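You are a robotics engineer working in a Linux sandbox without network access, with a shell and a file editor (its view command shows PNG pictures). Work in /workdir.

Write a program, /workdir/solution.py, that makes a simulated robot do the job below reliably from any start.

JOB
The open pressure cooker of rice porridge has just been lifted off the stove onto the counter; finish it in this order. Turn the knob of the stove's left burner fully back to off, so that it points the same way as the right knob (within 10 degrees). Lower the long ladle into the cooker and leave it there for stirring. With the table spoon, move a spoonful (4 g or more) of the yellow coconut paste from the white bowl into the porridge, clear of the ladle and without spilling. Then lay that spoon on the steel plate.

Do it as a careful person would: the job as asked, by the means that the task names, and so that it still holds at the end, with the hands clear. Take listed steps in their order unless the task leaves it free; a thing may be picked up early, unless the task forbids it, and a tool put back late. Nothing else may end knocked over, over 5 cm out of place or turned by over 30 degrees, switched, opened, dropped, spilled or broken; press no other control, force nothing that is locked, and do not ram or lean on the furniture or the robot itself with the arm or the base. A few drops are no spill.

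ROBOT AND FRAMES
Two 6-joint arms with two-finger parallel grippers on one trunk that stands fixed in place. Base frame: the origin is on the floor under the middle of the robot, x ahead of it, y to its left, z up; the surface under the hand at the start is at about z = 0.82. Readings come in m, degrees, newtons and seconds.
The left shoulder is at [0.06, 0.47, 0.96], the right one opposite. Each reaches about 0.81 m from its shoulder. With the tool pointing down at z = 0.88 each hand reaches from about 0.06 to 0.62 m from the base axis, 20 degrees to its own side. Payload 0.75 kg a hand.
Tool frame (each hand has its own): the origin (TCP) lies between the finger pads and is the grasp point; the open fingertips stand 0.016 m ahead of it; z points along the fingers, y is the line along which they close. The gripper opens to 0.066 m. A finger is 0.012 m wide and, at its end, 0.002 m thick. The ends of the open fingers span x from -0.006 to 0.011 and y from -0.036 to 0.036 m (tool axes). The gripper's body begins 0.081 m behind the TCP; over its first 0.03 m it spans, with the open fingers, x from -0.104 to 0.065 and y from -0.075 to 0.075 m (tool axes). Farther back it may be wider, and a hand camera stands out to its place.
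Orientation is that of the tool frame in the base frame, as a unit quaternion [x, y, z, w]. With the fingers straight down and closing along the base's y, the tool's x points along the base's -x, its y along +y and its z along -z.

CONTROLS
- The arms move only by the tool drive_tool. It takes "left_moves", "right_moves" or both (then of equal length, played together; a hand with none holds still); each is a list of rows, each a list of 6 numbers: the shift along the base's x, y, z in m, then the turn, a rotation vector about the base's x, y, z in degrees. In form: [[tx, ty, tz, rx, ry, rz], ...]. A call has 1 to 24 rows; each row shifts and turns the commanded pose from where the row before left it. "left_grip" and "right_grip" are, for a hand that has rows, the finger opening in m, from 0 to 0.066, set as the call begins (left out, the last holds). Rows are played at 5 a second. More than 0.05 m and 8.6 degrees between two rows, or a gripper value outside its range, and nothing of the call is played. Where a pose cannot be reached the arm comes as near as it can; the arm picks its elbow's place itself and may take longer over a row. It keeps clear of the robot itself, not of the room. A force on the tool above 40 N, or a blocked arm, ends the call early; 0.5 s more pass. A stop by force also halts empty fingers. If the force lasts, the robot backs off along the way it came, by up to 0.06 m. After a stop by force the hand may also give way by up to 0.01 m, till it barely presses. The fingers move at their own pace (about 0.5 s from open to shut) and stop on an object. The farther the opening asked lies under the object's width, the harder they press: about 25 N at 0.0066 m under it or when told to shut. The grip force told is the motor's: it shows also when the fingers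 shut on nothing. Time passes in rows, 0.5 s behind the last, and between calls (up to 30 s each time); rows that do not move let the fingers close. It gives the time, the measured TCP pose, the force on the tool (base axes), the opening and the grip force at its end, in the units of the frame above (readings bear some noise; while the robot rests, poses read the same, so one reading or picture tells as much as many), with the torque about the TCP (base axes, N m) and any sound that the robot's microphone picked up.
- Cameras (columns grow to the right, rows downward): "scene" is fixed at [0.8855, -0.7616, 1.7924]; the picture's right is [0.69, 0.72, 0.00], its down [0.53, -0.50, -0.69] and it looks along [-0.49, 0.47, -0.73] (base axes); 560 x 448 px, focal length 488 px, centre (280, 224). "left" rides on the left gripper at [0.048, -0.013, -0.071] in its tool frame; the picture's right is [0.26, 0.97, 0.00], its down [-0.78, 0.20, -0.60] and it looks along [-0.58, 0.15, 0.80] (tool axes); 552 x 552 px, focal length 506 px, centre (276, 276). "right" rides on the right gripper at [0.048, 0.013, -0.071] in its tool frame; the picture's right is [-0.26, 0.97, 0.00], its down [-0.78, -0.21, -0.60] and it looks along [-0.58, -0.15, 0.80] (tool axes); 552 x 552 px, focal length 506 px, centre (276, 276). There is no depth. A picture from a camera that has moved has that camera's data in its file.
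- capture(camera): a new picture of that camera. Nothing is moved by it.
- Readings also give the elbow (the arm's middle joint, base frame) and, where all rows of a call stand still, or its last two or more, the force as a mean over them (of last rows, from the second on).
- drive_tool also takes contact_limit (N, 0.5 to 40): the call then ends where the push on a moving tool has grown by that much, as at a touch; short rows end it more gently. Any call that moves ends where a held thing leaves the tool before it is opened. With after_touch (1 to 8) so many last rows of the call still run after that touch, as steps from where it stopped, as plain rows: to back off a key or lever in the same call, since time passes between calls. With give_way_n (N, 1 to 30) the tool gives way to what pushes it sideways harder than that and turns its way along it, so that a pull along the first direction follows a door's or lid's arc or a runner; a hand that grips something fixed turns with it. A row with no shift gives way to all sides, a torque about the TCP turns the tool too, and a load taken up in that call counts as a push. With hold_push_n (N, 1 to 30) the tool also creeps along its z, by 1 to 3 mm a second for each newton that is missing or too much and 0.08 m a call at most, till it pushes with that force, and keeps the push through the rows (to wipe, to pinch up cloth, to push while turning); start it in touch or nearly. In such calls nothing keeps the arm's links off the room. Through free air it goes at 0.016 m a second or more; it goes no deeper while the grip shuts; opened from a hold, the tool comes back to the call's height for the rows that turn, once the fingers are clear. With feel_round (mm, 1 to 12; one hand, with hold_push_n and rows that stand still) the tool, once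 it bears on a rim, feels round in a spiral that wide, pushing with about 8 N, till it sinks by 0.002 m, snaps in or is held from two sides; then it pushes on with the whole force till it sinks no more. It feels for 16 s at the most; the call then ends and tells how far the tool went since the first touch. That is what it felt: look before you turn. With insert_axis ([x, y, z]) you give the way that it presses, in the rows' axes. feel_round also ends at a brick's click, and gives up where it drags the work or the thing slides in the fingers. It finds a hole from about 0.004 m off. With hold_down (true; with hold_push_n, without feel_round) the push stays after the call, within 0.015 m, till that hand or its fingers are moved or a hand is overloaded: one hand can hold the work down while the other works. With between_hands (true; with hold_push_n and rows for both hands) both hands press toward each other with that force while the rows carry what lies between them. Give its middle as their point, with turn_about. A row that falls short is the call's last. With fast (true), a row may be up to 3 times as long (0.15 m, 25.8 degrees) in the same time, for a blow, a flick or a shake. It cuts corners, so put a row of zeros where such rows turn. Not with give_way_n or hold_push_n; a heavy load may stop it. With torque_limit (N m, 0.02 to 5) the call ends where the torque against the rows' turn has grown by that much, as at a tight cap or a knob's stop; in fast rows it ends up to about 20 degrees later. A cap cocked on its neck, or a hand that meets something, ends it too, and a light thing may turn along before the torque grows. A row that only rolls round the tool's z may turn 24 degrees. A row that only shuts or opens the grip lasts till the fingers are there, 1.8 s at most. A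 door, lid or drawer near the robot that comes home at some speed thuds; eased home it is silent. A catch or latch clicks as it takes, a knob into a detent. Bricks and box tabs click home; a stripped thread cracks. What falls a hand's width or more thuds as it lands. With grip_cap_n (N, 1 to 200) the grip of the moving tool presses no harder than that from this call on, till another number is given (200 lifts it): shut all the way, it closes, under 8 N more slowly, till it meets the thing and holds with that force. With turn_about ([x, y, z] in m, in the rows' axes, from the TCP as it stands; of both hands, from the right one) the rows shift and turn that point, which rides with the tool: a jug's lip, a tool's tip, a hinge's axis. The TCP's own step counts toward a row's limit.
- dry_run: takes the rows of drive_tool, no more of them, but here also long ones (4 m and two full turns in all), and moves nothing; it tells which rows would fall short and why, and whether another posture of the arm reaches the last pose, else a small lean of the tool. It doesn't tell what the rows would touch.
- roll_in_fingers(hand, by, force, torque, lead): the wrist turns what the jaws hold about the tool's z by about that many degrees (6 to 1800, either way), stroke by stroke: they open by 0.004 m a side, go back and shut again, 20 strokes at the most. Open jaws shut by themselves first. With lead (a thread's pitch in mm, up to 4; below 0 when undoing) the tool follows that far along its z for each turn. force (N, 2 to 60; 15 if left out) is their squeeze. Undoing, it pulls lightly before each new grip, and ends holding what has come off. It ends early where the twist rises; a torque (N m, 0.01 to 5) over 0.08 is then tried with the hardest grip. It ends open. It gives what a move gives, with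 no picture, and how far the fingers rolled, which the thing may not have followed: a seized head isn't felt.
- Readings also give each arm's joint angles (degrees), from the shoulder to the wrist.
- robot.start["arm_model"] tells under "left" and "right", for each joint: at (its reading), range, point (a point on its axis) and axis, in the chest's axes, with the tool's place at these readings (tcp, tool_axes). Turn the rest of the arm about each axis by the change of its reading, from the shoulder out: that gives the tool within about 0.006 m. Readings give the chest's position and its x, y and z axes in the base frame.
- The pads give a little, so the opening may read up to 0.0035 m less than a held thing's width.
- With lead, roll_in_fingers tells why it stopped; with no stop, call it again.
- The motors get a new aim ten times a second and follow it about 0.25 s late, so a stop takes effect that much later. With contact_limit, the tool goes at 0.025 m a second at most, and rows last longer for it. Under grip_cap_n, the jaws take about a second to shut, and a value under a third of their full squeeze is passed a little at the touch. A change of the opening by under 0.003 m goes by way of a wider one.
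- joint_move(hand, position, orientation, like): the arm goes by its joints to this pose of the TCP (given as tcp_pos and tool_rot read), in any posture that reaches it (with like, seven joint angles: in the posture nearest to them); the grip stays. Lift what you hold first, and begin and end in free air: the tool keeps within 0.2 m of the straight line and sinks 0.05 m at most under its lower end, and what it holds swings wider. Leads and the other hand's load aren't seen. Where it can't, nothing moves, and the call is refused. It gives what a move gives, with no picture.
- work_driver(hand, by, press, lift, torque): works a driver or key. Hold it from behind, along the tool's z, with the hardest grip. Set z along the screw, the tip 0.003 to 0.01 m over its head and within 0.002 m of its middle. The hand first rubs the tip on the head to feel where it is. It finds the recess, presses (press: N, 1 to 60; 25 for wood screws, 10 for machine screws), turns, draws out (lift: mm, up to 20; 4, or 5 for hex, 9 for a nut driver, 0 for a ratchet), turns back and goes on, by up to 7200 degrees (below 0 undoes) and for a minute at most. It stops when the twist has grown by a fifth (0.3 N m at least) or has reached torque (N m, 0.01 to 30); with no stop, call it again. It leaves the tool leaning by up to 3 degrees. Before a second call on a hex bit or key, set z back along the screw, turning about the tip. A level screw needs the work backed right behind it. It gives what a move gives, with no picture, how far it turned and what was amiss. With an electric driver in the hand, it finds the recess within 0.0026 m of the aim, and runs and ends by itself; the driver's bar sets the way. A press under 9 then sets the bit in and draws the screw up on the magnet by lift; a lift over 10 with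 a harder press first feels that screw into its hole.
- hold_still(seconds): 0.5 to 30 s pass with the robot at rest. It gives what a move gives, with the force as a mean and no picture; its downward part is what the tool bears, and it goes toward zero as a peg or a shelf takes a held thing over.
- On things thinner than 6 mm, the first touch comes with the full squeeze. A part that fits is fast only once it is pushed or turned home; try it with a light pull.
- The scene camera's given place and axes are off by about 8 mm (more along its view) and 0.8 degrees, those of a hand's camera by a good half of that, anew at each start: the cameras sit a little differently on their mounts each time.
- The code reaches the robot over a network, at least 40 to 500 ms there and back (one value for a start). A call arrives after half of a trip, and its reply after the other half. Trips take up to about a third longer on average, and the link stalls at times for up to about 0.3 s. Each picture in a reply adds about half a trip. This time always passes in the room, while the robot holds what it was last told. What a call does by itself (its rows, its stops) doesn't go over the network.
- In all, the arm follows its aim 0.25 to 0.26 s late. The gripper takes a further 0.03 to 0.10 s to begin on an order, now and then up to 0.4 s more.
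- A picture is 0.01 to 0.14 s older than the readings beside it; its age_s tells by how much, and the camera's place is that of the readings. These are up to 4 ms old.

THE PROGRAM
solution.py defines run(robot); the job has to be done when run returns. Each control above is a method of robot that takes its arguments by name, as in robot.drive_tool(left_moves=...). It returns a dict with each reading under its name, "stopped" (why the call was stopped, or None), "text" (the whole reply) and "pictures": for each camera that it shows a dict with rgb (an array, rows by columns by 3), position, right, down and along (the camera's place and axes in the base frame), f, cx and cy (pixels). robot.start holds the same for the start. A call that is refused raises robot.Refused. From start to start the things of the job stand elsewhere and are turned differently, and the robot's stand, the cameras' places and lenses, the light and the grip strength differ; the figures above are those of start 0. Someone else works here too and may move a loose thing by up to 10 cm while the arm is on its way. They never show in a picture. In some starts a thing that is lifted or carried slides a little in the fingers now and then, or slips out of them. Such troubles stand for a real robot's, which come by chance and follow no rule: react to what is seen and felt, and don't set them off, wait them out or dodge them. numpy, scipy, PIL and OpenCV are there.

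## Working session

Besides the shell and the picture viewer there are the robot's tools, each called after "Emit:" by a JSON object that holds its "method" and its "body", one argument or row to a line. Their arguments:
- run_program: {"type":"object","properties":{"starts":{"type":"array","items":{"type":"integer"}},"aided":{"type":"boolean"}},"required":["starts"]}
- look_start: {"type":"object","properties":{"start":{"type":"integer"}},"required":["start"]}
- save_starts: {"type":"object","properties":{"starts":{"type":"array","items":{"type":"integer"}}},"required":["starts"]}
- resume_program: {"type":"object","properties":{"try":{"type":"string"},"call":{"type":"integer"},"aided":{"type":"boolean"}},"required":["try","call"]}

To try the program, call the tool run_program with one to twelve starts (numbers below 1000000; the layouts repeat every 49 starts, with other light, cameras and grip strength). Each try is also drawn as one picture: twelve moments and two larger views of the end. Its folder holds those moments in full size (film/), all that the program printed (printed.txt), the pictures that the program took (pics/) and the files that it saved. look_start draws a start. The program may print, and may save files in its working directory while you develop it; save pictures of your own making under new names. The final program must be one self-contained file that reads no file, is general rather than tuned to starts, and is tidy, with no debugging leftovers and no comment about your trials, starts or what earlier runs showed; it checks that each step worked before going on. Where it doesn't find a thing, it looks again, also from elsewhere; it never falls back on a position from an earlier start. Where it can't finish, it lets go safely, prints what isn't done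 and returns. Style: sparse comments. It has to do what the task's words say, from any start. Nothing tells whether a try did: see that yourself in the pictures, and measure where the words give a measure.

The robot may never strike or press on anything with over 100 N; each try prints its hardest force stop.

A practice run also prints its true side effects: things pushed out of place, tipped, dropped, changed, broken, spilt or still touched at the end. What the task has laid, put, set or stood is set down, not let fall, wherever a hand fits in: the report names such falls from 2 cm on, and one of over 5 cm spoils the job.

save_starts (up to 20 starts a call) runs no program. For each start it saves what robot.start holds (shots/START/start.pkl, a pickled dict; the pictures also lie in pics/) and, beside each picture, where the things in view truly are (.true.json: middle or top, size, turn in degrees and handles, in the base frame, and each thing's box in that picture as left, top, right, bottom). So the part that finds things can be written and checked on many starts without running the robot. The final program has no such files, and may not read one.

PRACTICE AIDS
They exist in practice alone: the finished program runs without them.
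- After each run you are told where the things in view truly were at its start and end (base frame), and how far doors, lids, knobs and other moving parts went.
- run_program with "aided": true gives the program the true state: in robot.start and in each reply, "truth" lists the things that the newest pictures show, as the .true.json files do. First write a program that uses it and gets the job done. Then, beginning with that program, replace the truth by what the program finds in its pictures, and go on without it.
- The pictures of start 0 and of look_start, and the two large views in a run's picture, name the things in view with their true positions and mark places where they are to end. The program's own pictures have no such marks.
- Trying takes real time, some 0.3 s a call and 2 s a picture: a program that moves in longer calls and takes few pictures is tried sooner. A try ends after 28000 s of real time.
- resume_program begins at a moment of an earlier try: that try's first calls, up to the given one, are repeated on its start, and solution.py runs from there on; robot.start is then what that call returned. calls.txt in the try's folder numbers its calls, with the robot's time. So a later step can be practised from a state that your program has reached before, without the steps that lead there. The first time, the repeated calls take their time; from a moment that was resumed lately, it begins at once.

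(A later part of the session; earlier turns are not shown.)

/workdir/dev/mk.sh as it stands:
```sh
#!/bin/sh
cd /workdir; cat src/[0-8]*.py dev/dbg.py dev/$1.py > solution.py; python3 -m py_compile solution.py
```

Emit:
{"method": "run_program", "body": {
  "starts": [510],
  "aided": true
}}

```text
start 510: the program ran to its end; ended at 122 s after 84 calls; force stops 0; side effects: paste spoon is still touched; paste spoon does not stay where it was left; picture: runs/072_start510/film.png
truly, at the start (base frame, m): left burner knob middle [0.666, 0.02, 0.873], turned to 90.0 degrees (shut 0.0, open 180.0); ladle middle [0.298, -0.397, 0.825], turned -89.0 degrees; pressure cooker middle [0.493, -0.219, 0.89], turned 5.0 degrees; spoon middle [0.267, 0.124, 0.829], turned -101.0 degrees; white bowl of coconut paste middle [0.488, 0.129, 0.85], turned -14.0 degrees; steel plate top [0.376, 0.38, 0.821], turned 165.0 degrees; steel plate middle [0.376, 0.38, 0.83], turned 165.0 degrees
truly, at the end (base frame, m): left burner knob middle [0.666, 0.02, 0.873], turned to -0.0 degrees (shut 0.0, open 180.0); ladle middle [0.458, -0.205, 0.928], turned -131.0 degrees; pressure cooker middle [0.493, -0.219, 0.89], turned 5.0 degrees; spoon middle [0.42, -0.078, 0.995], turned -60.0 degrees; white bowl of coconut paste middle [0.493, 0.125, 0.85], turned -13.0 degrees; steel plate top [0.376, 0.38, 0.821], turned 165.0 degrees; lighter button middle [0.716, -0.132, 0.916], slid to -0.0 (shut 0.0, open 0.014); right burner knob middle [0.666, -0.291, 0.873], turned to 0.0 degrees (shut 0.0, open 180.0); gas lighter middle [0.805, -0.139, 0.915], turned -94.0 degrees; gas stove middle [0.824, -0.147, 0.867], turned -90.0 degrees
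truly, parts that move: left burner knob turns from 0 (shut) to 180 (open) degrees: 90 at the start, -0 to 90 on the way, -0 at the end; lighter button slides from 0 (shut) to 14 (open) mm: -0 at the start, -0 to -0 on the way, -0 at the end; right burner knob turns from 0 (shut) to 180 (open) degrees: 0 at the start, 0 to 0 on the way, 0 at the end
ladle heading 46.60592451147586 [array([-66.,  64., 105.]), array([-47.,  36.,  38.]), array([-47.,  36.,  38.]), array([-47.,  36.,  38.]), array([-47.,  36.,  38.]), array([-47.,  36.,  38.])] [0, 0, 25, 50, 80, 115]
```

```bash
cd /workdir; cat src/*.py > solution.py; python - <<'E'
import cv2,glob,numpy as np
ims=[]
R=sorted(glob.glob(f'/workdir/runs/072_start510/pics/*_right.png'))
for f in R[-8:]:
    im=cv2.imread(f)[::-1,::-1][96:456,86:446]
    im=cv2.resize(im,(400,400),interpolation=cv2.INTER_CUBIC).copy(); cv2.putText(im,f.split('/')[-1],(2,14),0,.55,(255,255,0),2); ims.append(im)
cv2.imwrite('/workdir/dev/m1.png',np.vstack([np.hstack(ims[i:i+4]) for i in range(0,8,4)]))
E
```

```text
(no output)
```

View /workdir/dev/m1.png

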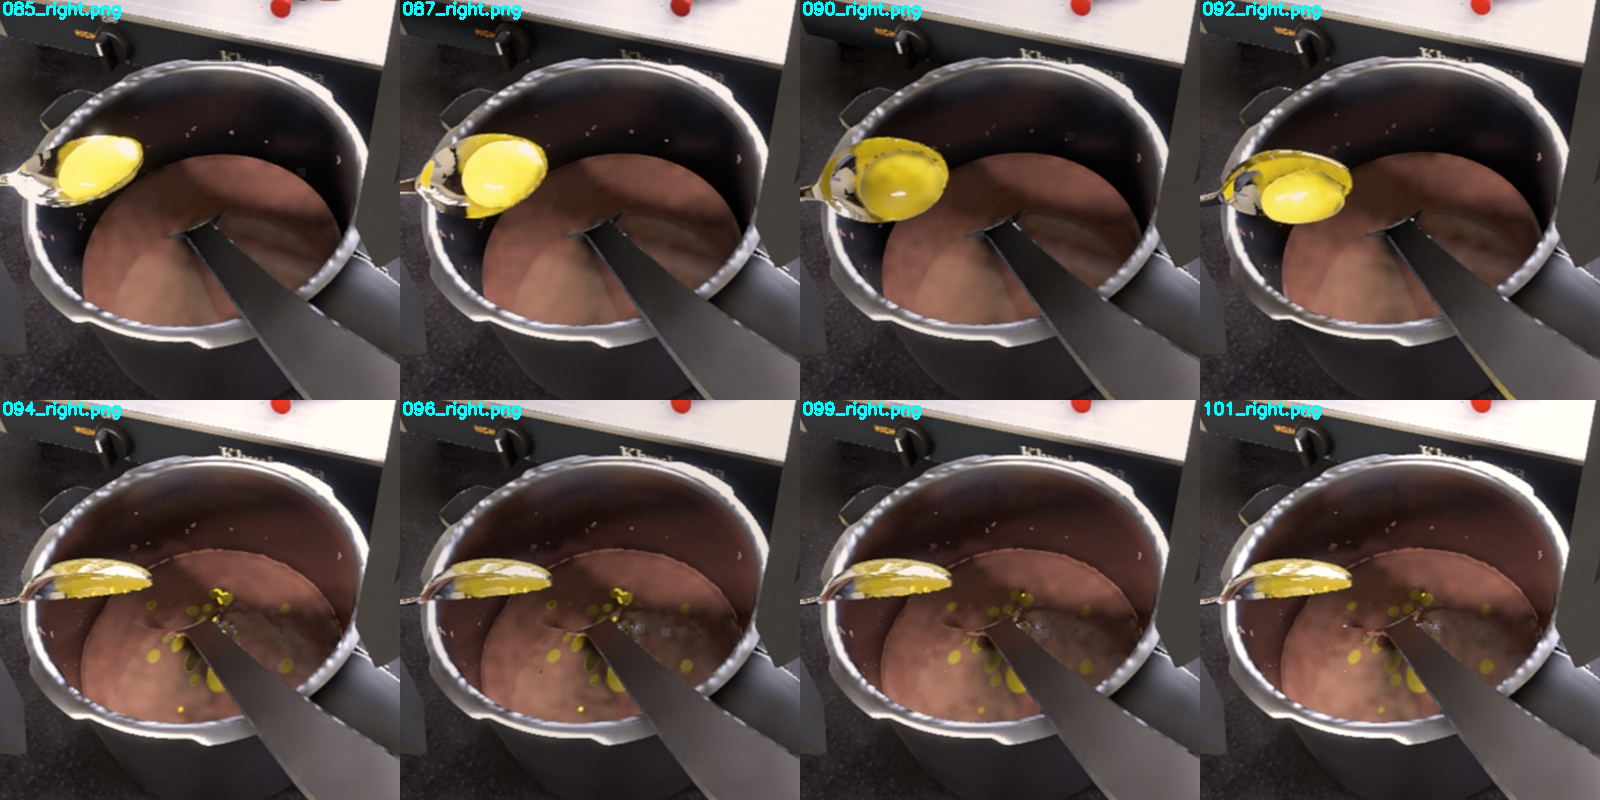

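```bash
cd /workdir; cat src/*.py > solution.py; cmp solution.py dev/clean_071.py && echo same; python -c "
import random; random.seed(24); s=[random.randrange(2000,999999) for _ in range(36)]; print(s); print([x%49 for x in s])"
```

```text
same
[748945, 403458, 882593, 613087, 193461, 230870, 177457, 205523, 179601, 705475, 716763, 98245, 742174, 796544, 160649, 847554, 742886, 299136, 761640, 968975, 805149, 15329, 464818, 492482, 909828, 758053, 668031, 123208, 31538, 544003, 178843, 517175, 777054, 888272, 467785, 716974]
[29, 41, 5, 48, 9, 31, 28, 17, 16, 22, 40, 0, 20, 0, 27, 1, 46, 40, 33, 0, 30, 41, 4, 32, 45, 23, 14, 22, 31, 5, 42, 29, 12, 0, 31, 6]
```

Emit:
{"method": "run_program", "body": {
  "starts": [748945,403458,882593,613087,193461,230870,177457,205523,179601,705475,716763,98245]
}}

```text
start 748945: the program ran to its end; ended at 53 s after 35 calls; force stops 1, the hardest at 40 N; side effects: ladle was let fall 4 cm into its place; picture: runs/073_start748945/film.png
truly, at the start (base frame, m): left burner knob middle [0.666, 0.02, 0.873], turned to 90.0 degrees (shut 0.0, open 180.0); ladle middle [0.249, -0.388, 0.825], turned -89.0 degrees; pressure cooker middle [0.432, -0.177, 0.89], turned 0.0 degrees; spoon middle [0.32, 0.11, 0.829], turned -60.0 degrees; white bowl of coconut paste middle [0.491, 0.109, 0.85], turned 73.0 degrees; steel plate top [0.32, 0.325, 0.821], turned 89.0 degrees; steel tumbler middle [0.56, 0.78, 0.866], turned -90.0 degrees; steel bowl middle [0.58, 0.655, 0.845], turned -90.0 degrees
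truly, at the end (base frame, m): left burner knob middle [0.666, 0.02, 0.873], turned to -0.0 degrees (shut 0.0, open 180.0); ladle middle [0.244, -0.395, 0.825], turned -91.0 degrees; pressure cooker middle [0.432, -0.177, 0.89], turned 0.0 degrees; spoon middle [0.32, 0.11, 0.829], turned -60.0 degrees; white bowl of coconut paste middle [0.491, 0.109, 0.85], turned 73.0 degrees; steel plate top [0.32, 0.325, 0.821], turned 89.0 degrees; steel plate middle [0.32, 0.325, 0.83], turned 89.0 degrees; steel bowl middle [0.585, 0.51, 0.845], turned -90.0 degrees; right burner knob middle [0.666, -0.291, 0.873], turned to 0.0 degrees (shut 0.0, open 180.0)
truly, parts that move: left burner knob turns from 0 (shut) to 180 (open) degrees: 90 at the start, -0 to 90 on the way, -0 at the end; lighter button slides from 0 (shut) to 14 (open) mm: -0 at the start, -0 to -0 on the way, -0 at the end; right burner knob turns from 0 (shut) to 180 (open) degrees: 0 at the start, 0 to 0 on the way, 0 at the end
Trying again: the ladle has slipped from the fingers.
Trying again: the right arm finds no clear way.
Trying again: the right arm finds no clear way.
Trying again: the right arm finds no clear way.
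Trying again: the right arm finds no clear way.
Stopped: the right arm finds no clear way. Not done: put the ladle in the cooker; add the paste to the porridge; lay the spoon on the plate.
The hands are not clear: the right arm finds no clear way.

start 403458: the program ran to its end; ended at 132 s after 78 calls; force stops 0; side effects: paste spoon is still touched; picture: runs/073_start403458/film.png
truly, at the start (base frame, m): left burner knob middle [0.666, 0.07, 0.873], turned to 90.0 degrees (shut 0.0, open 180.0); ladle middle [0.298, -0.347, 0.825], turned -89.0 degrees; pressure cooker middle [0.461, -0.062, 0.89], turned -90.0 degrees; spoon middle [0.25, 0.154, 0.829], turned -94.0 degrees; white bowl of coconut paste middle [0.468, 0.146, 0.85], turned 91.0 degrees; steel plate top [0.323, 0.405, 0.821], turned 23.0 degrees; steel plate middle [0.323, 0.405, 0.83], turned 23.0 degrees
truly, at the end (base frame, m): left burner knob middle [0.666, 0.07, 0.873], turned to -0.0 degrees (shut 0.0, open 180.0); ladle middle [0.51, -0.129, 0.929], turned -106.0 degrees; pressure cooker middle [0.461, -0.062, 0.89], turned -91.0 degrees; spoon middle [0.307, 0.352, 1.079], turned -18.0 degrees; white bowl of coconut paste middle [0.47, 0.143, 0.85], turned 92.0 degrees; steel plate top [0.323, 0.405, 0.821], turned 23.0 degrees; steel plate middle [0.323, 0.405, 0.83], turned 23.0 degrees
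truly, parts that move: left burner knob turns from 0 (shut) to 180 (open) degrees: 90 at the start, -0 to 90 on the way, -0 at the end; lighter button slides from 0 (shut) to 14 (open) mm: -0 at the start, -0 to -0 on the way, -0 at the end; right burner knob turns from 0 (shut) to 180 (open) degrees: 0 at the start, 0 to 0 on the way, 0 at the end
Trying again: the plate is out of reach.
Trying again: the plate is out of reach.
Trying again: the plate is out of reach.
Trying again: the plate is out of reach.
Trying again: the plate is out of reach.
Stopped: the plate is out of reach. Not done: lay the spoon on the plate.

start 882593: the program ran to its end; ended at 211 s after 110 calls; force stops 0; side effects: none; picture: runs/073_start882593/film.png
truly, at the start (base frame, m): left burner knob middle [0.666, 0.02, 0.873], turned to 90.0 degrees (shut 0.0, open 180.0); ladle middle [0.298, -0.397, 0.825], turned -89.0 degrees; pressure cooker middle [0.432, -0.177, 0.89], turned 0.0 degrees; spoon middle [0.269, 0.115, 0.829], turned -86.0 degrees; white bowl of coconut paste middle [0.47, 0.13, 0.85], turned -90.0 degrees; steel plate top [0.357, 0.365, 0.821], turned 96.0 degrees; steel plate middle [0.357, 0.365, 0.83], turned 96.0 degrees
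truly, at the end (base frame, m): left burner knob middle [0.666, 0.02, 0.873], turned to -0.0 degrees (shut 0.0, open 180.0); ladle middle [0.399, -0.161, 0.929], turned -132.0 degrees; pressure cooker middle [0.432, -0.177, 0.89], turned 0.0 degrees; spoon middle [0.359, 0.367, 0.837], turned -70.0 degrees; white bowl of coconut paste middle [0.471, 0.129, 0.85], turned -90.0 degrees; steel plate top [0.357, 0.365, 0.821], turned 96.0 degrees; steel plate middle [0.357, 0.365, 0.83], turned 96.0 degrees; steel bowl middle [0.585, 0.51, 0.845], turned -90.0 degrees
truly, parts that move: left burner knob turns from 0 (shut) to 180 (open) degrees: 90 at the start, -0 to 90 on the way, -0 at the end; lighter button slides from 0 (shut) to 14 (open) mm: -0 at the start, -0 to -0 on the way, -0 at the end; right burner knob turns from 0 (shut) to 180 (open) degrees: 0 at the start, 0 to 0 on the way, 0 at the end
Trying again: the ladle has slipped from the fingers.

start 613087: the program ran to its end; ended at 144 s after 82 calls; force stops 0; side effects: none; picture: runs/073_start613087/film.png
truly, at the start (base frame, m): left burner knob middle [0.666, 0.02, 0.873], turned to 90.0 degrees (shut 0.0, open 180.0); ladle middle [0.298, -0.397, 0.825], turned -89.0 degrees; pressure cooker middle [0.432, -0.177, 0.89], turned 0.0 degrees; spoon middle [0.268, -0.012, 0.829], turned -79.0 degrees; white bowl of coconut paste middle [0.488, 0.129, 0.85], turned 108.0 degrees; steel plate top [0.333, 0.356, 0.821], turned 12.0 degrees; steel tumbler middle [0.56, 0.78, 0.866], turned -90.0 degrees; steel bowl middle [0.58, 0.655, 0.845], turned -90.0 degrees; steel plate middle [0.333, 0.356, 0.83], turned 12.0 degrees
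truly, at the end (base frame, m): left burner knob middle [0.666, 0.02, 0.873], turned to -0.0 degrees (shut 0.0, open 180.0); ladle middle [0.405, -0.163, 0.927], turned -130.0 degrees; pressure cooker middle [0.432, -0.177, 0.89], turned 0.0 degrees; spoon middle [0.33, 0.355, 0.836], turned -70.0 degrees; white bowl of coconut paste middle [0.494, 0.125, 0.85], turned 107.0 degrees; steel plate top [0.333, 0.356, 0.821], turned 12.0 degrees; steel plate middle [0.333, 0.356, 0.83], turned 12.0 degrees; steel bowl middle [0.585, 0.51, 0.845], turned -90.0 degrees
truly, parts that move: left burner knob turns from 0 (shut) to 180 (open) degrees: 90 at the start, -0 to 90 on the way, -0 at the end; lighter button slides from 0 (shut) to 14 (open) mm: -0 at the start, -0 to -0 on the way, -0 at the end; right burner knob turns from 0 (shut) to 180 (open) degrees: 0 at the start, 0 to 0 on the way, -0 at the end

start 193461: the program ran to its end; ended at 152 s after 83 calls; force stops 0; side effects: none; picture: runs/073_start193461/film.png
truly, at the start (base frame, m): left burner knob middle [0.666, 0.07, 0.873], turned to 90.0 degrees (shut 0.0, open 180.0); ladle middle [0.298, -0.347, 0.825], turned -89.0 degrees; pressure cooker middle [0.432, -0.127, 0.89], turned 0.0 degrees; spoon middle [0.32, 0.16, 0.829], turned -60.0 degrees; white bowl of coconut paste middle [0.492, 0.221, 0.85], turned 90.0 degrees; steel plate top [0.318, 0.469, 0.821], turned -9.0 degrees; steel plate middle [0.318, 0.469, 0.83], turned -9.0 degrees
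truly, at the end (base frame, m): left burner knob middle [0.666, 0.07, 0.873], turned to -0.0 degrees (shut 0.0, open 180.0); ladle middle [0.4, -0.117, 0.931], turned -132.0 degrees; pressure cooker middle [0.432, -0.127, 0.89], turned 0.0 degrees; spoon middle [0.317, 0.477, 0.839], turned -69.0 degrees; white bowl of coconut paste middle [0.495, 0.219, 0.85], turned 91.0 degrees; steel plate top [0.318, 0.469, 0.821], turned -9.0 degrees; steel plate middle [0.318, 0.469, 0.83], turned -9.0 degrees; steel bowl middle [0.585, 0.56, 0.845], turned -90.0 degrees
truly, parts that move: left burner knob turns from 0 (shut) to 180 (open) degrees: 90 at the start, -0 to 90 on the way, -0 at the end; lighter button slides from 0 (shut) to 14 (open) mm: -0 at the start, -0 to -0 on the way, -0 at the end; right burner knob turns from 0 (shut) to 180 (open) degrees: 0 at the start, 0 to 0 on the way, 0 at the end

start 230870: the program ran to its end; ended at 183 s after 111 calls; force stops 1, the hardest at 40 N; side effects: none; picture: runs/073_start230870/film.png
truly, at the start (base frame, m): left burner knob middle [0.666, 0.02, 0.873], turned to 90.0 degrees (shut 0.0, open 180.0); ladle middle [0.29, -0.165, 0.825], turned 98.0 degrees; pressure cooker middle [0.503, -0.3, 0.89], turned 12.0 degrees; spoon middle [0.32, 0.11, 0.829], turned -60.0 degrees; white bowl of coconut paste middle [0.499, 0.059, 0.85], turned -134.0 degrees; steel plate top [0.366, 0.364, 0.821], turned -63.0 degrees; steel plate middle [0.366, 0.364, 0.83], turned -63.0 degrees
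truly, at the end (base frame, m): left burner knob middle [0.667, 0.019, 0.873], turned to -0.0 degrees (shut 0.0, open 180.0); ladle middle [0.461, -0.29, 0.93], turned -130.0 degrees; pressure cooker middle [0.503, -0.3, 0.89], turned 12.0 degrees; spoon middle [0.363, 0.366, 0.838], turned -69.0 degrees; white bowl of coconut paste middle [0.5, 0.058, 0.85], turned -134.0 degrees; steel plate top [0.366, 0.364, 0.821], turned -63.0 degrees; steel plate middle [0.366, 0.364, 0.83], turned -63.0 degrees; steel bowl middle [0.585, 0.51, 0.845], turned -90.0 degrees; right burner knob middle [0.667, -0.292, 0.873], turned to 0.0 degrees (shut 0.0, open 180.0)
truly, parts that move: left burner knob turns from 0 (shut) to 180 (open) degrees: 90 at the start, -0 to 90 on the way, -0 at the end; lighter button slides from 0 (shut) to 14 (open) mm: -0 at the start, -0 to -0 on the way, -0 at the end; right burner knob turns from 0 (shut) to 180 (open) degrees: 0 at the start, 0 to 0 on the way, 0 at the end

start 177457: the program ran to its end; ended at 144 s after 83 calls; force stops 0; side effects: none; picture: runs/073_start177457/film.png
truly, at the start (base frame, m): left burner knob middle [0.666, 0.02, 0.873], turned to 90.0 degrees (shut 0.0, open 180.0); ladle middle [0.298, -0.397, 0.825], turned -89.0 degrees; pressure cooker middle [0.432, -0.177, 0.89], turned 0.0 degrees; spoon middle [0.262, 0.079, 0.829], turned -74.0 degrees; white bowl of coconut paste middle [0.498, 0.178, 0.85], turned -145.0 degrees; steel plate top [0.355, 0.452, 0.821], turned -91.0 degrees
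truly, at the end (base frame, m): left burner knob middle [0.666, 0.02, 0.873], turned to 1.5 degrees (shut 0.0, open 180.0); ladle middle [0.403, -0.163, 0.928], turned -131.0 degrees; pressure cooker middle [0.432, -0.177, 0.89], turned 0.0 degrees; spoon middle [0.354, 0.452, 0.837], turned -69.0 degrees; white bowl of coconut paste middle [0.504, 0.174, 0.85], turned -146.0 degrees; steel plate top [0.356, 0.451, 0.821], turned -91.0 degrees; steel plate middle [0.356, 0.451, 0.83], turned -91.0 degrees; steel bowl middle [0.585, 0.51, 0.845], turned -90.0 degrees
truly, parts that move: left burner knob turns from 0 (shut) to 180 (open) degrees: 90 at the start, 1.5 to 90 on the way, 1.5 at the end; lighter button slides from 0 (shut) to 14 (open) mm: -0 at the start, -0 to -0 on the way, -0 at the end; right burner knob turns from 0 (shut) to 180 (open) degrees: 0 at the start, 0 to 0 on the way, 0 at the end; right pot cupboard door turns from 0 (shut) to 108 (open) degrees: 0 at the start, 0 to 0 on the way, 0 at the end

start 205523: the program ran to its end; ended at 157 s after 96 calls; force stops 1, the hardest at 40 N; side effects: none; picture: runs/073_start205523/film.png
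truly, at the start (base frame, m): left burner knob middle [0.666, -0.03, 0.873], turned to 90.0 degrees (shut 0.0, open 180.0); ladle middle [0.298, -0.447, 0.825], turned -89.0 degrees; pressure cooker middle [0.432, -0.227, 0.89], turned 0.0 degrees; spoon middle [0.312, 0.061, 0.829], turned 22.0 degrees; white bowl of coconut paste middle [0.496, 0.071, 0.85], turned -10.0 degrees; steel plate top [0.378, 0.302, 0.821], turned -11.0 degrees; steel plate middle [0.378, 0.302, 0.83], turned -11.0 degrees
truly, at the end (base frame, m): left burner knob middle [0.666, -0.031, 0.873], turned to -0.0 degrees (shut 0.0, open 180.0); ladle middle [0.402, -0.215, 0.929], turned -130.0 degrees; pressure cooker middle [0.432, -0.227, 0.89], turned 0.0 degrees; spoon middle [0.375, 0.304, 0.837], turned -70.0 degrees; white bowl of coconut paste middle [0.498, 0.074, 0.85], turned -22.0 degrees; steel plate top [0.378, 0.302, 0.821], turned -11.0 degrees; steel plate middle [0.378, 0.302, 0.83], turned -11.0 degrees; steel bowl middle [0.585, 0.46, 0.845], turned -90.0 degrees; right burner knob middle [0.666, -0.342, 0.873], turned to 0.0 degrees (shut 0.0, open 180.0)
truly, parts that move: left burner knob turns from 0 (shut) to 180 (open) degrees: 90 at the start, -0 to 90 on the way, -0 at the end; lighter button slides from 0 (shut) to 14 (open) mm: -0 at the start, -0 to -0 on the way, -0 at the end; right burner knob turns from 0 (shut) to 180 (open) degrees: 0 at the start, 0 to 0 on the way, 0 at the end; right pot cupboard door turns from 0 (shut) to 108 (open) degrees: 0 at the start, 0 to 0 on the way, 0 at the end; left pot cupboard door turns from 0 (shut) to 108 (open) degrees: 0 at the start, 0 to 0 on the way, 0 at the end

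start 179601: the program ran to its end; ended at 146 s after 83 calls; force stops 0; side effects: none; picture: runs/073_start179601/film.png
truly, at the start (base frame, m): left burner knob middle [0.666, 0.07, 0.873], turned to 90.0 degrees (shut 0.0, open 180.0); ladle middle [0.298, -0.347, 0.825], turned -89.0 degrees; pressure cooker middle [0.432, -0.127, 0.89], turned 0.0 degrees; spoon middle [0.289, 0.187, 0.829], turned 33.0 degrees; white bowl of coconut paste middle [0.47, 0.18, 0.85], turned -90.0 degrees; steel plate top [0.381, 0.44, 0.821], turned 168.0 degrees; steel plate middle [0.381, 0.44, 0.83], turned 168.0 degrees
truly, at the end (base frame, m): left burner knob middle [0.666, 0.07, 0.873], turned to -0.0 degrees (shut 0.0, open 180.0); ladle middle [0.4, -0.111, 0.928], turned -132.0 degrees; pressure cooker middle [0.432, -0.127, 0.89], turned 0.0 degrees; spoon middle [0.382, 0.441, 0.836], turned -71.0 degrees; white bowl of coconut paste middle [0.475, 0.174, 0.85], turned -90.0 degrees; steel plate top [0.381, 0.44, 0.821], turned 168.0 degrees; steel plate middle [0.381, 0.44, 0.83], turned 168.0 degrees; steel bowl middle [0.585, 0.56, 0.845], turned -90.0 degrees
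truly, parts that move: left burner knob turns from 0 (shut) to 180 (open) degrees: 90 at the start, -0 to 90 on the way, -0 at the end; lighter button slides from 0 (shut) to 14 (open) mm: -0 at the start, -0 to -0 on the way, -0 at the end; right burner knob turns from 0 (shut) to 180 (open) degrees: 0 at the start, 0 to 0 on the way, 0 at the end; right pot cupboard door turns from 0 (shut) to 108 (open) degrees: 0 at the start, 0 to 0 on the way, 0 at the end; left pot cupboard door turns from 0 (shut) to 108 (open) degrees: 0 at the start, 0 to 0 on the way, 0 at the end

start 705475: the program ran to its end; ended at 146 s after 83 calls; force stops 0; side effects: none; picture: runs/073_start705475/film.png
truly, at the start (base frame, m): left burner knob middle [0.666, 0.07, 0.873], turned to 90.0 degrees (shut 0.0, open 180.0); ladle middle [0.298, -0.347, 0.825], turned -89.0 degrees; pressure cooker middle [0.432, -0.127, 0.89], turned 0.0 degrees; spoon middle [0.315, 0.212, 0.829], turned -118.0 degrees; white bowl of coconut paste middle [0.483, 0.163, 0.85], turned 96.0 degrees; steel plate top [0.336, 0.44, 0.821], turned -171.0 degrees
truly, at the end (base frame, m): left burner knob middle [0.666, 0.07, 0.873], turned to -0.0 degrees (shut 0.0, open 180.0); ladle middle [0.403, -0.111, 0.927], turned -131.0 degrees; pressure cooker middle [0.432, -0.127, 0.89], turned 0.0 degrees; spoon middle [0.336, 0.447, 0.839], turned -69.0 degrees; white bowl of coconut paste middle [0.486, 0.161, 0.85], turned 96.0 degrees; steel plate top [0.336, 0.44, 0.821], turned -171.0 degrees; steel plate middle [0.336, 0.44, 0.83], turned -171.0 degrees; steel bowl middle [0.585, 0.56, 0.845], turned -90.0 degrees
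truly, parts that move: left burner knob turns from 0 (shut) to 180 (open) degrees: 90 at the start, -0 to 90 on the way, -0 at the end; lighter button slides from 0 (shut) to 14 (open) mm: -0 at the start, -0 to -0 on the way, -0 at the end; right burner knob turns from 0 (shut) to 180 (open) degrees: 0 at the start, 0 to 0 on the way, 0 at the end

start 716763: the program ran to its end; ended at 205 s after 96 calls; force stops 1, the hardest at 40 N; side effects: none; picture: runs/073_start716763/film.png
truly, at the start (base frame, m): left burner knob middle [0.666, 0.02, 0.873], turned to 90.0 degrees (shut 0.0, open 180.0); ladle middle [0.298, -0.397, 0.825], turned -89.0 degrees; pressure cooker middle [0.432, -0.177, 0.89], turned 0.0 degrees; spoon middle [0.303, 0.116, 0.829], turned 47.0 degrees; white bowl of coconut paste middle [0.466, 0.181, 0.85], turned -89.0 degrees; steel plate top [0.334, 0.417, 0.821], turned -139.0 degrees
truly, at the end (base frame, m): left burner knob middle [0.666, 0.02, 0.873], turned to -0.0 degrees (shut 0.0, open 180.0); ladle middle [0.398, -0.161, 0.929], turned -133.0 degrees; pressure cooker middle [0.432, -0.177, 0.89], turned 0.0 degrees; spoon middle [0.333, 0.419, 0.837], turned -71.0 degrees; white bowl of coconut paste middle [0.47, 0.177, 0.85], turned -90.0 degrees; steel plate top [0.334, 0.417, 0.821], turned -139.0 degrees; steel plate middle [0.334, 0.417, 0.83], turned -139.0 degrees; steel bowl middle [0.585, 0.51, 0.845], turned -90.0 degrees
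truly, parts that move: left burner knob turns from 0 (shut) to 180 (open) degrees: 90 at the start, -0 to 90 on the way, -0 at the end; lighter button slides from 0 (shut) to 14 (open) mm: -0 at the start, -0 to -0 on the way, -0 at the end; right burner knob turns from 0 (shut) to 180 (open) degrees: 0 at the start, 0 to 0 on the way, 0 at the end; right pot cupboard door turns from 0 (shut) to 108 (open) degrees: 0 at the start, 0 to 0 on the way, 0 at the end

start 98245: the program ran to its end; ended at 169 s after 113 calls; force stops 1, the hardest at 40 N; side effects: none; picture: runs/073_start98245/film.png
truly, at the start (base frame, m): left burner knob middle [0.666, -0.03, 0.873], turned to 90.0 degrees (shut 0.0, open 180.0); ladle middle [0.322, -0.579, 0.825], turned -87.0 degrees; pressure cooker middle [0.506, -0.277, 0.89], turned 6.0 degrees; spoon middle [0.281, 0.014, 0.829], turned -73.0 degrees; white bowl of coconut paste middle [0.492, 0.043, 0.85], turned 138.0 degrees; steel plate top [0.358, 0.412, 0.821], turned 6.0 degrees
truly, at the end (base frame, m): left burner knob middle [0.666, -0.03, 0.873], turned to 0.1 degrees (shut 0.0, open 180.0); ladle middle [0.473, -0.264, 0.927], turned -129.0 degrees; pressure cooker middle [0.506, -0.277, 0.89], turned 6.0 degrees; spoon middle [0.358, 0.414, 0.837], turned -70.0 degrees; white bowl of coconut paste middle [0.495, 0.04, 0.85], turned 137.0 degrees; steel plate top [0.358, 0.412, 0.821], turned 6.0 degrees; steel plate middle [0.358, 0.412, 0.83], turned 6.0 degrees; steel bowl middle [0.585, 0.46, 0.845], turned -90.0 degrees; right burner knob middle [0.666, -0.341, 0.873], turned to 0.0 degrees (shut 0.0, open 180.0)
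truly, parts that move: left burner knob turns from 0 (shut) to 180 (open) degrees: 90 at the start, 0.1 to 90 on the way, 0.1 at the end; lighter button slides from 0 (shut) to 14 (open) mm: -0 at the start, -0 to -0 on the way, -0 at the end; right burner knob turns from 0 (shut) to 180 (open) degrees: 0 at the start, 0 to 0 on the way, 0 at the end
```

View /workdir/runs/073_start748945/film.png

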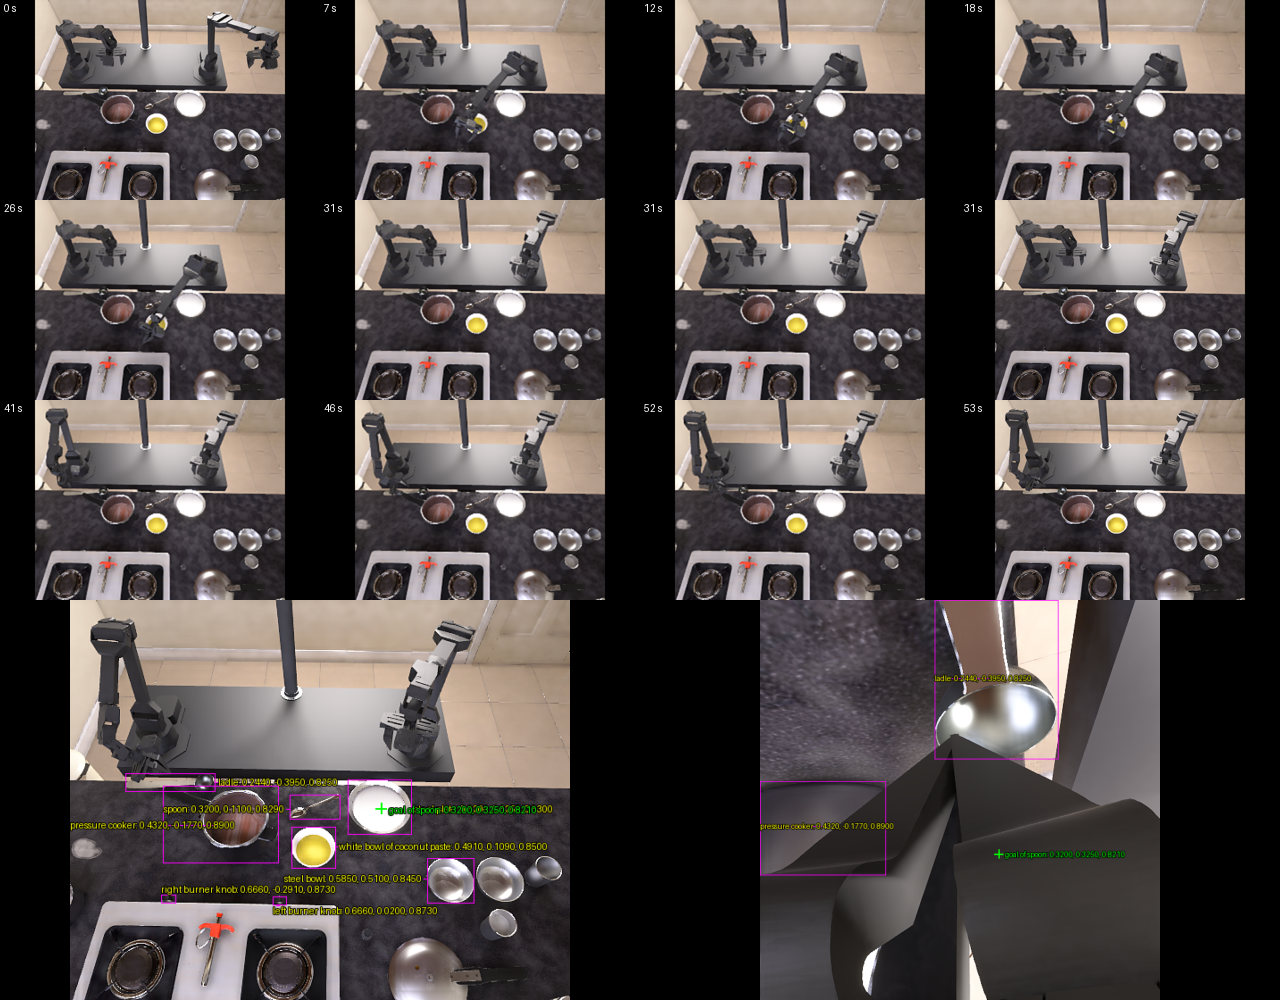

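View /workdir/runs/073_start403458/film.png

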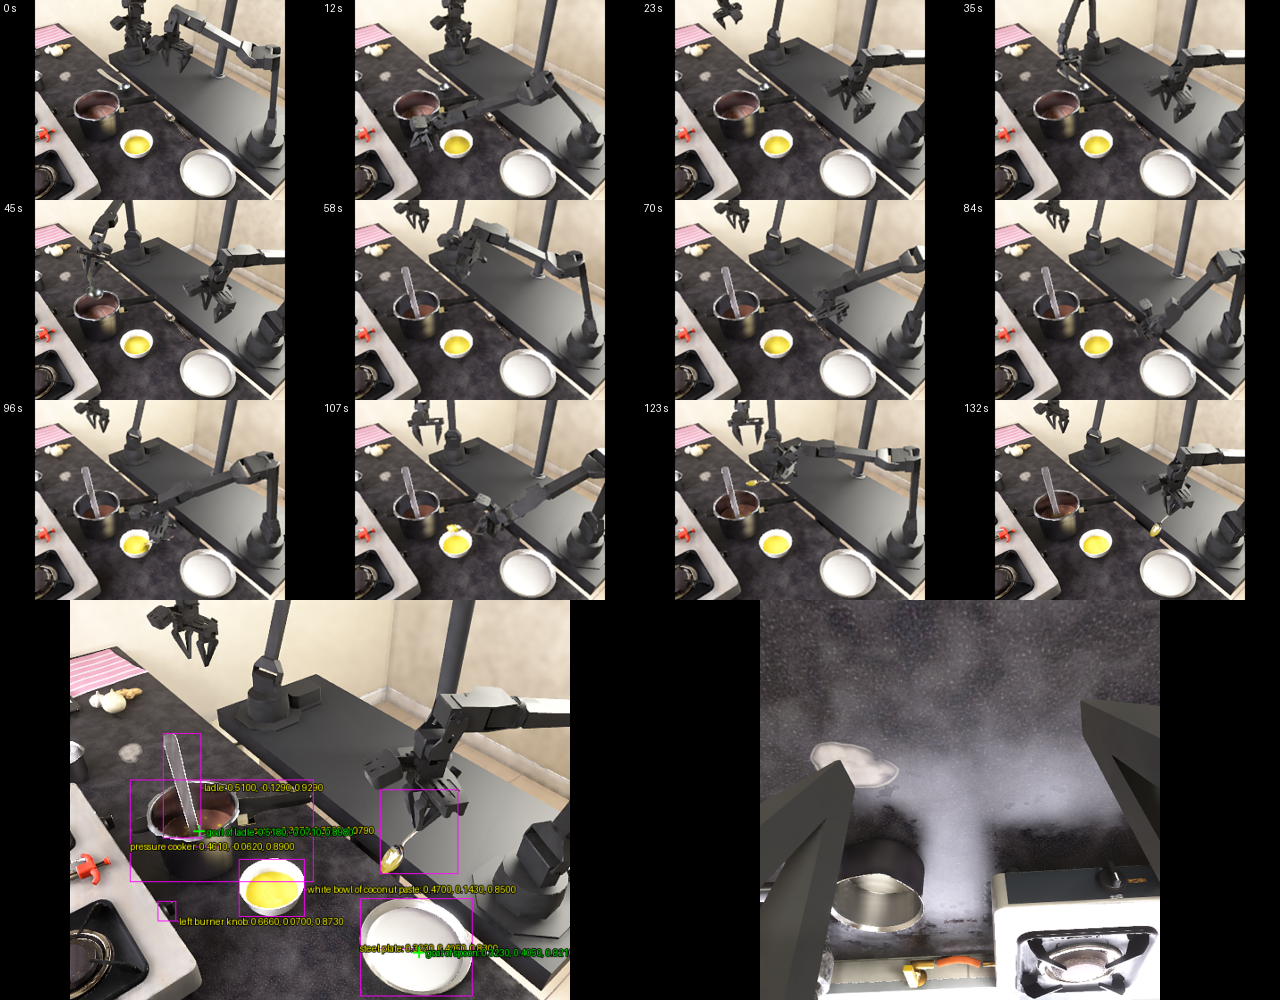

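```bash
cd /workdir; for s in 748945 403458; do awk '{print $1,$2,$4}' runs/073_start$s/calls.txt | tr '\n' ';'; echo; ls runs/073_start$s/pics | grep png | tr '\n' ' '; echo; done; cat dev/dbg.py dev/x6.py dev/res.py; cat runs/073_start748945/pics/0*_right.json | tail -30
```

```text
1 4.5 drive_tool;2 4.5 capture;3 7.1 drive_tool;4 7.1 capture;5 9.5 drive_tool;6 9.6 capture;7 12.0 drive_tool;8 12.1 capture;9 16.2 drive_tool;10 17.0 drive_tool;11 18.3 drive_tool;12 18.3 capture;13 21.6 drive_tool;14 22.4 drive_tool;15 22.4 capture;16 25.7 drive_tool;17 27.0 drive_tool;18 27.1 capture;19 28.2 drive_tool;20 30.8 drive_tool;21 30.9 capture;22 32.8 drive_tool;23 32.9 capture;24 35.5 drive_tool;25 35.6 capture;26 40.7 drive_tool;27 40.8 capture;28 44.7 drive_tool;29 46.1 drive_tool;30 46.2 capture;31 47.5 drive_tool;32 49.1 drive_tool;33 50.5 drive_tool;34 51.9 drive_tool;35 53.0 drive_tool;
000_left.png 000_right.png 000_scene.png 002_left.png 005_left.png 007_left.png 009_left.png 015_left.png 018_left.png 022_left.png 026_scene.png 028_right.png 030_right.png 033_right.png 037_right.png 
1 3.8 drive_tool;2 3.9 capture;3 6.1 drive_tool;4 6.3 capture;5 12.0 drive_tool;6 13.4 drive_tool;7 13.5 capture;8 15.6 drive_tool;9 18.1 drive_tool;10 18.2 capture;11 20.2 drive_tool;12 20.3 capture;13 23.4 drive_tool;14 23.6 capture;15 29.5 drive_tool;16 29.6 capture;17 33.6 drive_tool;18 35.0 drive_tool;19 35.1 capture;20 36.5 drive_tool;21 38.1 drive_tool;22 39.5 drive_tool;23 41.0 drive_tool;24 44.5 drive_tool;25 44.6 capture;26 44.9 capture;27 47.0 drive_tool;28 49.1 drive_tool;29 51.4 drive_tool;30 53.2 drive_tool;31 56.2 drive_tool;32 58.3 drive_tool;33 58.4 capture;34 61.4 drive_tool;35 61.5 capture;36 61.8 capture;37 63.6 drive_tool;38 63.7 capture;39 64.0 capture;40 66.2 drive_tool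;41 66.3 capture;42 70.5 drive_tool;43 70.6 capture;44 72.8 drive_tool;45 74.3 drive_tool;46 74.5 capture;47 77.7 drive_tool;48 79.2 drive_tool;49 79.3 capture;50 80.6 drive_tool;51 82.3 drive_tool;52 83.8 drive_tool;53 85.3 drive_tool;54 87.8 drive_tool;55 87.9 capture;56 88.1 capture;57 90.4 drive_tool;58 95.8 drive_tool;59 100.4 drive_tool;60 101.4 drive_tool;61 101.5 capture;62 104.8 drive_tool;63 104.9 capture;64 107.3 drive_tool;65 107.5 capture;66 109.9 drive_tool;67 110.0 capture;68 110.3 capture;69 116.3 drive_tool;70 117.8 drive_tool;71 122.6 drive_tool;72 123.5 drive_tool;73 123.6 capture;74 126.6 drive_tool;75 126.8 capture;76 127.0 capture;77 130.2 drive_tool;78 131.8 drive_tool;
000_left.png 000_right.png 000_scene.png 002_left.png 005_left.png 009_left.png 013_scene.png 015_right.png 018_right.png 021_right.png 025_right.png 032_scene.png 033_right.png 042_left.png 044_left.png 045_scene.png 047_left.png 048_scene.png 050_left.png 053_left.png 056_left.png 060_left.png 067_scene.png 068_left.png 075_left.png 077_right.png 080_right.png 082_scene.png 083_left.png 090_right.png 092_scene.png 093_left.png 

# ======== development wrapper
import pickle, time
np.set_printoptions(precision=1, suppress=True, linewidth=200)
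MISS = [0]; LOG = []; WAS = {}; TRUE = {}; NOW = [0.0]
class Spy:
    def __init__(s, robot): s._r = robot; s.start = robot.start; s.Refused = robot.Refused; s.note('start', {}, robot.start)
    def note(s, name, k, r):
        LOG.append((name, k, {a: b for a, b in r.items() if a != 'text'}))
        NOW[0] = r.get('t', NOW[0])
        for t in r.get('truth', []):
            if 'centre' in t:
                n = t['name']; TRUE[n] = t
                if n in ('pressure cooker', 'steel plate', 'white bowl of coconut paste'):
                    if n in WAS and norm(np.subtract(t['centre'], WAS[n])) > 0.006: print(f' MOVED {n} #{len(LOG)-1}', np.subtract(t['centre'], WAS.pop(n)) * 1e3)
                    WAS.setdefault(n, t['centre'])
                elif n in ('spoon', 'ladle') and JOB:
                    if not (JOB[0].left if n == 'spoon' else JOB[0].right).in_hand:
                        if n in WAS and norm(np.subtract(t['centre'], WAS[n])) > 0.006: print(f' MOVED {n} #{len(LOG)-1}', (np.subtract(t['centre'], WAS.pop(n)) * 1e3).round())
                        WAS.setdefault(n, t['centre'])
        extra = [l[:90] for l in r['text'].split('\n') if l and l != 'heard: click' and 'changed by as much' not in l and ('out of reach' in l or not l.startswith(('left', 'right', 't:', 'chest', 'stops so', 'picture', 'scene')))]
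        if extra and name not in ('start', 'capture') and (TRUE.get('left burner knob', {}).get('now', 0) > 6 and len(LOG) > 20 or len(LOG) > 14): print(f' !! #{len(LOG)-1}', [e.replace('the force on the tool passed its limit ', '')[:58] for e in extra])
    def __getattr__(s, name):
        f = getattr(s._r, name)
        def call(**k):
            r = f(**k); s.note(name, k, r)
            if JOB: LOG[-1][2]['snap'] = snapshot()
            return r
        return call
def true_place(name):
    key = {'bowl': 'white bowl of coconut paste', 'plate': 'steel plate', 'cooker': 'pressure cooker', 'knob': 'left burner knob'}.get(name, name)
    if key not in TRUE: return np.full(3, np.nan)
    t = TRUE[key]; c = np.array(t['centre'])
    if name == 'cooker': c = c + rz(t['yaw'] * DEG) @ [0.008, 0.057, 0]
    if name == 'knob': c[0] += 0.009
    if name in HEIGHT: c[2] = HEIGHT[name]
    return c
VERBOSE = set()
_survey = Arm.survey
def survey(self, view, *names):
    f = _survey(self, view, *names)
    if 'see' in VERBOSE:
        print(f' see {self.side[0]} t={NOW[0]} #{len(LOG)-1}', ' '.join(f"{n}:{(p.p-true_place(n))*1e3}s{p.support:.2f}" + (f" ang {p.angle and round(p.angle,1)}/{TRUE.get('left burner knob',{}).get('now')}" if n == 'knob' else '') for n, p in f.items()), 'missing', [n for n in names if n not in f], self.state[:7] / DEG)
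    return f
Arm.survey = survey
_play = Arm.play
def play(self, path, *a, **k):
    r = _play(self, path, *a, **k)
    if len(path): LOG[-1][2]['wanted'] = (self.side, path[-1] - self.error(path[-1]), self.sliding.copy())
    if 'move' in VERBOSE and len(path):
        print(f" go {self.side[0]} t={NOW[0]} #{len(LOG)-1} n={len(path)} err {(self.tool @ TIP - forward(self.side, path[-1]) @ TIP)*1e3} F {norm(LOG[-1][2][self.side+'_force']):.0f} q3 {self.reading[2]/DEG:.0f}", f"knob {TRUE.get('left burner knob',{}).get('now')}" if 'knob' in VERBOSE else '')
    return r
Arm.play = play
MIDDLE = {'spoon': np.array([0, 0, 0.009]), 'ladle': np.array([0, 0, 0.005])}
DRIFT = {}
_play2 = Arm.play
def play2(self, path, *a, **k):
    try: return _play2(self, path, *a, **k)
    finally:
        n = self.held
        if n and any(t['name'] == n for t in LOG[-1][2].get('truth', [])):
            e = self.tool @ self.in_hand; t = TRUE[n]
            d = np.r_[(e.inverse @ t['centre'] - MIDDLE[n]) * 1e3, t['tilt'] - np.degrees(np.arccos((e.R @ ry(-10 * DEG * (n == 'ladle')))[2, 2])), self.gap * 1e4]
            LOG[-1][2]['in_hand'] = (self.in_hand.p, self.in_hand.R); LOG[-1][2]['state'] = self.state.copy()
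            if n == 'spoon' and t['tilt'] > 90:
                c = true_place('cooker'); p = np.array(t['centre']) + e.R @ (SCOOP - MIDDLE[n]) - c; h = TRUE['ladle']['yaw'] + 180
                print(f" tip r {norm(p[:2])*1e3:.0f} off ladle {abs(np.cross(toward(h), p + c - TRUE['ladle']['centre'])[2])*1e3:.0f} z {p[2]*1e3:.0f}")
            elif (n not in DRIFT and (np.abs(d[:4]) / [8, 8, 6, 5]).max() > 1) or n in DRIFT and (np.abs(d - DRIFT[n]) / [9, 99, 8, 7, 6]).max() > 1:
                print(f' hold {n} #{len(LOG)-1}', d.round().astype(int)); DRIFT[n] = d
            DRIFT.setdefault(n, d)
Arm.play = play2
def rel(name, pose):
    t = TRUE[name.split()[-1]]; h = t['yaw'] + (180 if name != 'spoon' else 0)
    return f"{(pose.p - np.r_[t['centre'][:2], COUNTER]) * 1e3} {(pose.heading - h + 180) % 360 - 180:.1f}"
_sight = Job.sight
def sight(self, arm, view, name, near=None):
    p = _sight(self, arm, view, name, near)
    MISS[0] += not p
    if 'sight' in VERBOSE or not p and MISS[0] < 5 and name != 'upturned ladle' or p and name == 'upturned ladle': print(f' {name} #{len(LOG)-1}', p and f"{rel(name, p)} s{p.support:.2f}/{soundness(name, p):.2f}")
    return p
Job.sight = sight
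import copy, base64, zlib
JOB = []
_init = Job.__init__
def init(self, robot): _init(self, robot); JOB[:] = [self]
Job.__init__ = init
def plain(o):
    if isinstance(o, Pose): return ('Pose', o.p.copy(), o.R.copy())
    if isinstance(o, dict): return {k: plain(v) for k, v in o.items()}
    return copy.deepcopy(o)
def unplain(o):
    if isinstance(o, tuple) and len(o) == 3 and isinstance(o[0], str): return Pose(o[1], o[2])
    if isinstance(o, dict): return {k: unplain(v) for k, v in o.items()}
    return o
def snapshot():
    j = JOB[0]; skip = ('robot', 'reply', 'left', 'right', 'empty')
    return {k: plain({a: b for a, b in vars(o).items() if a not in skip}) for k, o in (('job', j), ('left', j.left), ('right', j.right))}
def restore(robot):
    S = unplain(pickle.loads(zlib.decompress(base64.b64decode(SNAP))))
    job = Job.__new__(Job); vars(job).update(S['job']); job.robot = robot
    for side in ('left', 'right'):
        a = Arm.__new__(Arm); vars(a).update(S[side]); a.robot = robot; a.read(robot.start); setattr(job, side, a)
        if 'command' not in S[side]: a.command = a.holding()
    JOB[:] = [job]; return job
_lump, _flecks, _leans = lump_grams, flecks, Job.ladle_leans
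def lump_grams(*a): g = _lump(*a); print(f' g {g:.1f} #{len(LOG)-1}'); return g
def flecks(*a): g = _flecks(*a); print(f' fl {g} #{len(LOG)-1}'); return g
def leans(self):
    r = _leans(self); t = TRUE['ladle']
    if not r or abs((self.ladle_heading - t['yaw']) % 360 - 180) > 6 or 'right' in LOG[-1][2].get('pictures', {}): print(f' leans {r} #{len(LOG)-1} {self.ladle_heading:.0f} vs', t['yaw'] + 180, t['tilt'])
    return r
Job.ladle_leans = leans
def wrap(body):
    def run(robot):
        try: body(Spy(robot))
        finally: pickle.dump(LOG, open('log.pkl', 'wb'))
    return run
_oversee = Job.oversee
def oversee(self, name, picture=None):
    before = self.overseen.get(name); r = _oversee(self, name, picture)
    if not r: print(f' unseen {name} #{len(LOG)-1}')
    elif before is not None and norm(self.overseen[name] - before) > 0.008: print(f' oversee {name} #{len(LOG)-1}', (self.overseen[name] - before) * 1e3)
    return r
Job.oversee = oversee
def body(robot):
    job = Job(robot); marks = []
    try:
        for step in (job.turn_knob_off, job.put_ladle, job.add_paste, job.lay_spoon):
            job.persist(step); marks.append(len(LOG) - 1)
    except Trouble as e:
        import traceback
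        print('TROUBLE', e, len(LOG) - 1, [f.name for f in traceback.extract_tb(e.__traceback__)][2:])
    job.withdraw()
    print(marks)
run = wrap(body)
# usage: res.py run call script  -> solution.py that restores the job's state at that call
exec(open('/workdir/dev/load.py').read())
import base64,zlib
run,call,script=sys.argv[1],int(sys.argv[2]),sys.argv[3]; L=load(run)
if 'snap' in L[call][2]: S=L[call][2]['snap']
else:
    S={'job':{'in_cooker':np.zeros((0,4)),'ladle_heading':50}}
    for side in SIGN:
        a=Arm(Fake(L),side); d={k:v for k,v in vars(a).items() if k not in('robot','command')}; d['mount']=('Pose',a.mount.p,a.mount.R); d['trust']=.3; S[side]=d
    d=S['left']; r=L[call][2]; d['state']=r['state']; d['in_hand']=('Pose',)+r['in_hand']; d['held']='spoon'; d['sliding']=r['wanted'][2]
    d['doubt']=np.diag(np.r_[np.diag(d['doubt'])[:10]*.2,[.005**2]*8])
    d['places']={n:np.r_[d['state'][10+2*i:12+2*i],HEIGHT[n]] for i,n in enumerate(LANDMARKS)}
src=''.join(open(f).read() for f in sorted(glob.glob('/workdir/src/[0-8]*.py')))+open('/workdir/dev/dbg.py').read()
open('/workdir/solution.py','w').write(src+f"\nSNAP = {base64.b64encode(zlib.compress(pickle.dumps(S)))!r}\n"+open(f'/workdir/dev/{script}.py').read())
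{"position": [0.2144, -0.1107, 1.2171], "right": [0.2522, 0.9676, -0.0119], "down": [0.7798, -0.196, 0.5945], "along": [0.5729, -0.1592, -0.804], "f": 505.6, "cx": 276.0, "cy": 276.0, "age_s": 0.039}{"position": [0.2855, -0.2684, 1.1986], "right": [-0.5299, 0.8421, 0.1009], "down": [0.6886, 0.3578, 0.6308], "along": [0.4951, 0.4037, -0.7693], "f": 505.6, "cx": 276.0, "cy": 276.0, "age_s": 0.026}{"position": [0.3, -0.5387, 1.1847], "right": [-0.9667, 0.2485, 0.06], "down": [0.2537, 0.9038, 0.3446], "along": [0.0313, 0.3485, -0.9368], "f": 505.6, "cx": 276.0, "cy": 276.0, "age_s": 0.044}{"position": [0.2502, -0.5001, 1.0283], "right": [-0.9725, 0.1898, 0.1351], "down": [0.2327, 0.7641, 0.6017], "along": [0.011, 0.6165, -0.7873], "f": 505.6, "cx": 276.0, "cy": 276.0, "age_s": 0.016}{"position": [0.2333, -0.4564, 0.8929], "right": [-0.955, 0.2302, 0.187], "down": [0.2508, 0.2907, 0.9234], "along": [0.1582, 0.9288, -0.3353], "f": 505.6, "cx": 276.0, "cy": 276.0, "age_s": 0.025}
```

```bash
cd /workdir; python - <<'E'
import cv2,glob,numpy as np
ims=[]
for f in ('068','075','083','093'):
    im=cv2.imread(f'/workdir/runs/073_start403458/pics/{f}_left.png')[::-1,::-1]
    im=cv2.resize(im,(390,390),interpolation=cv2.INTER_AREA).copy(); cv2.putText(im,f,(2,14),0,.55,(255,255,0),2); ims.append(im)
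cv2.imwrite('/workdir/dev/m1.png',np.hstack(ims))
E
sh dev/mk.sh x6
```

```text
(no output)
```

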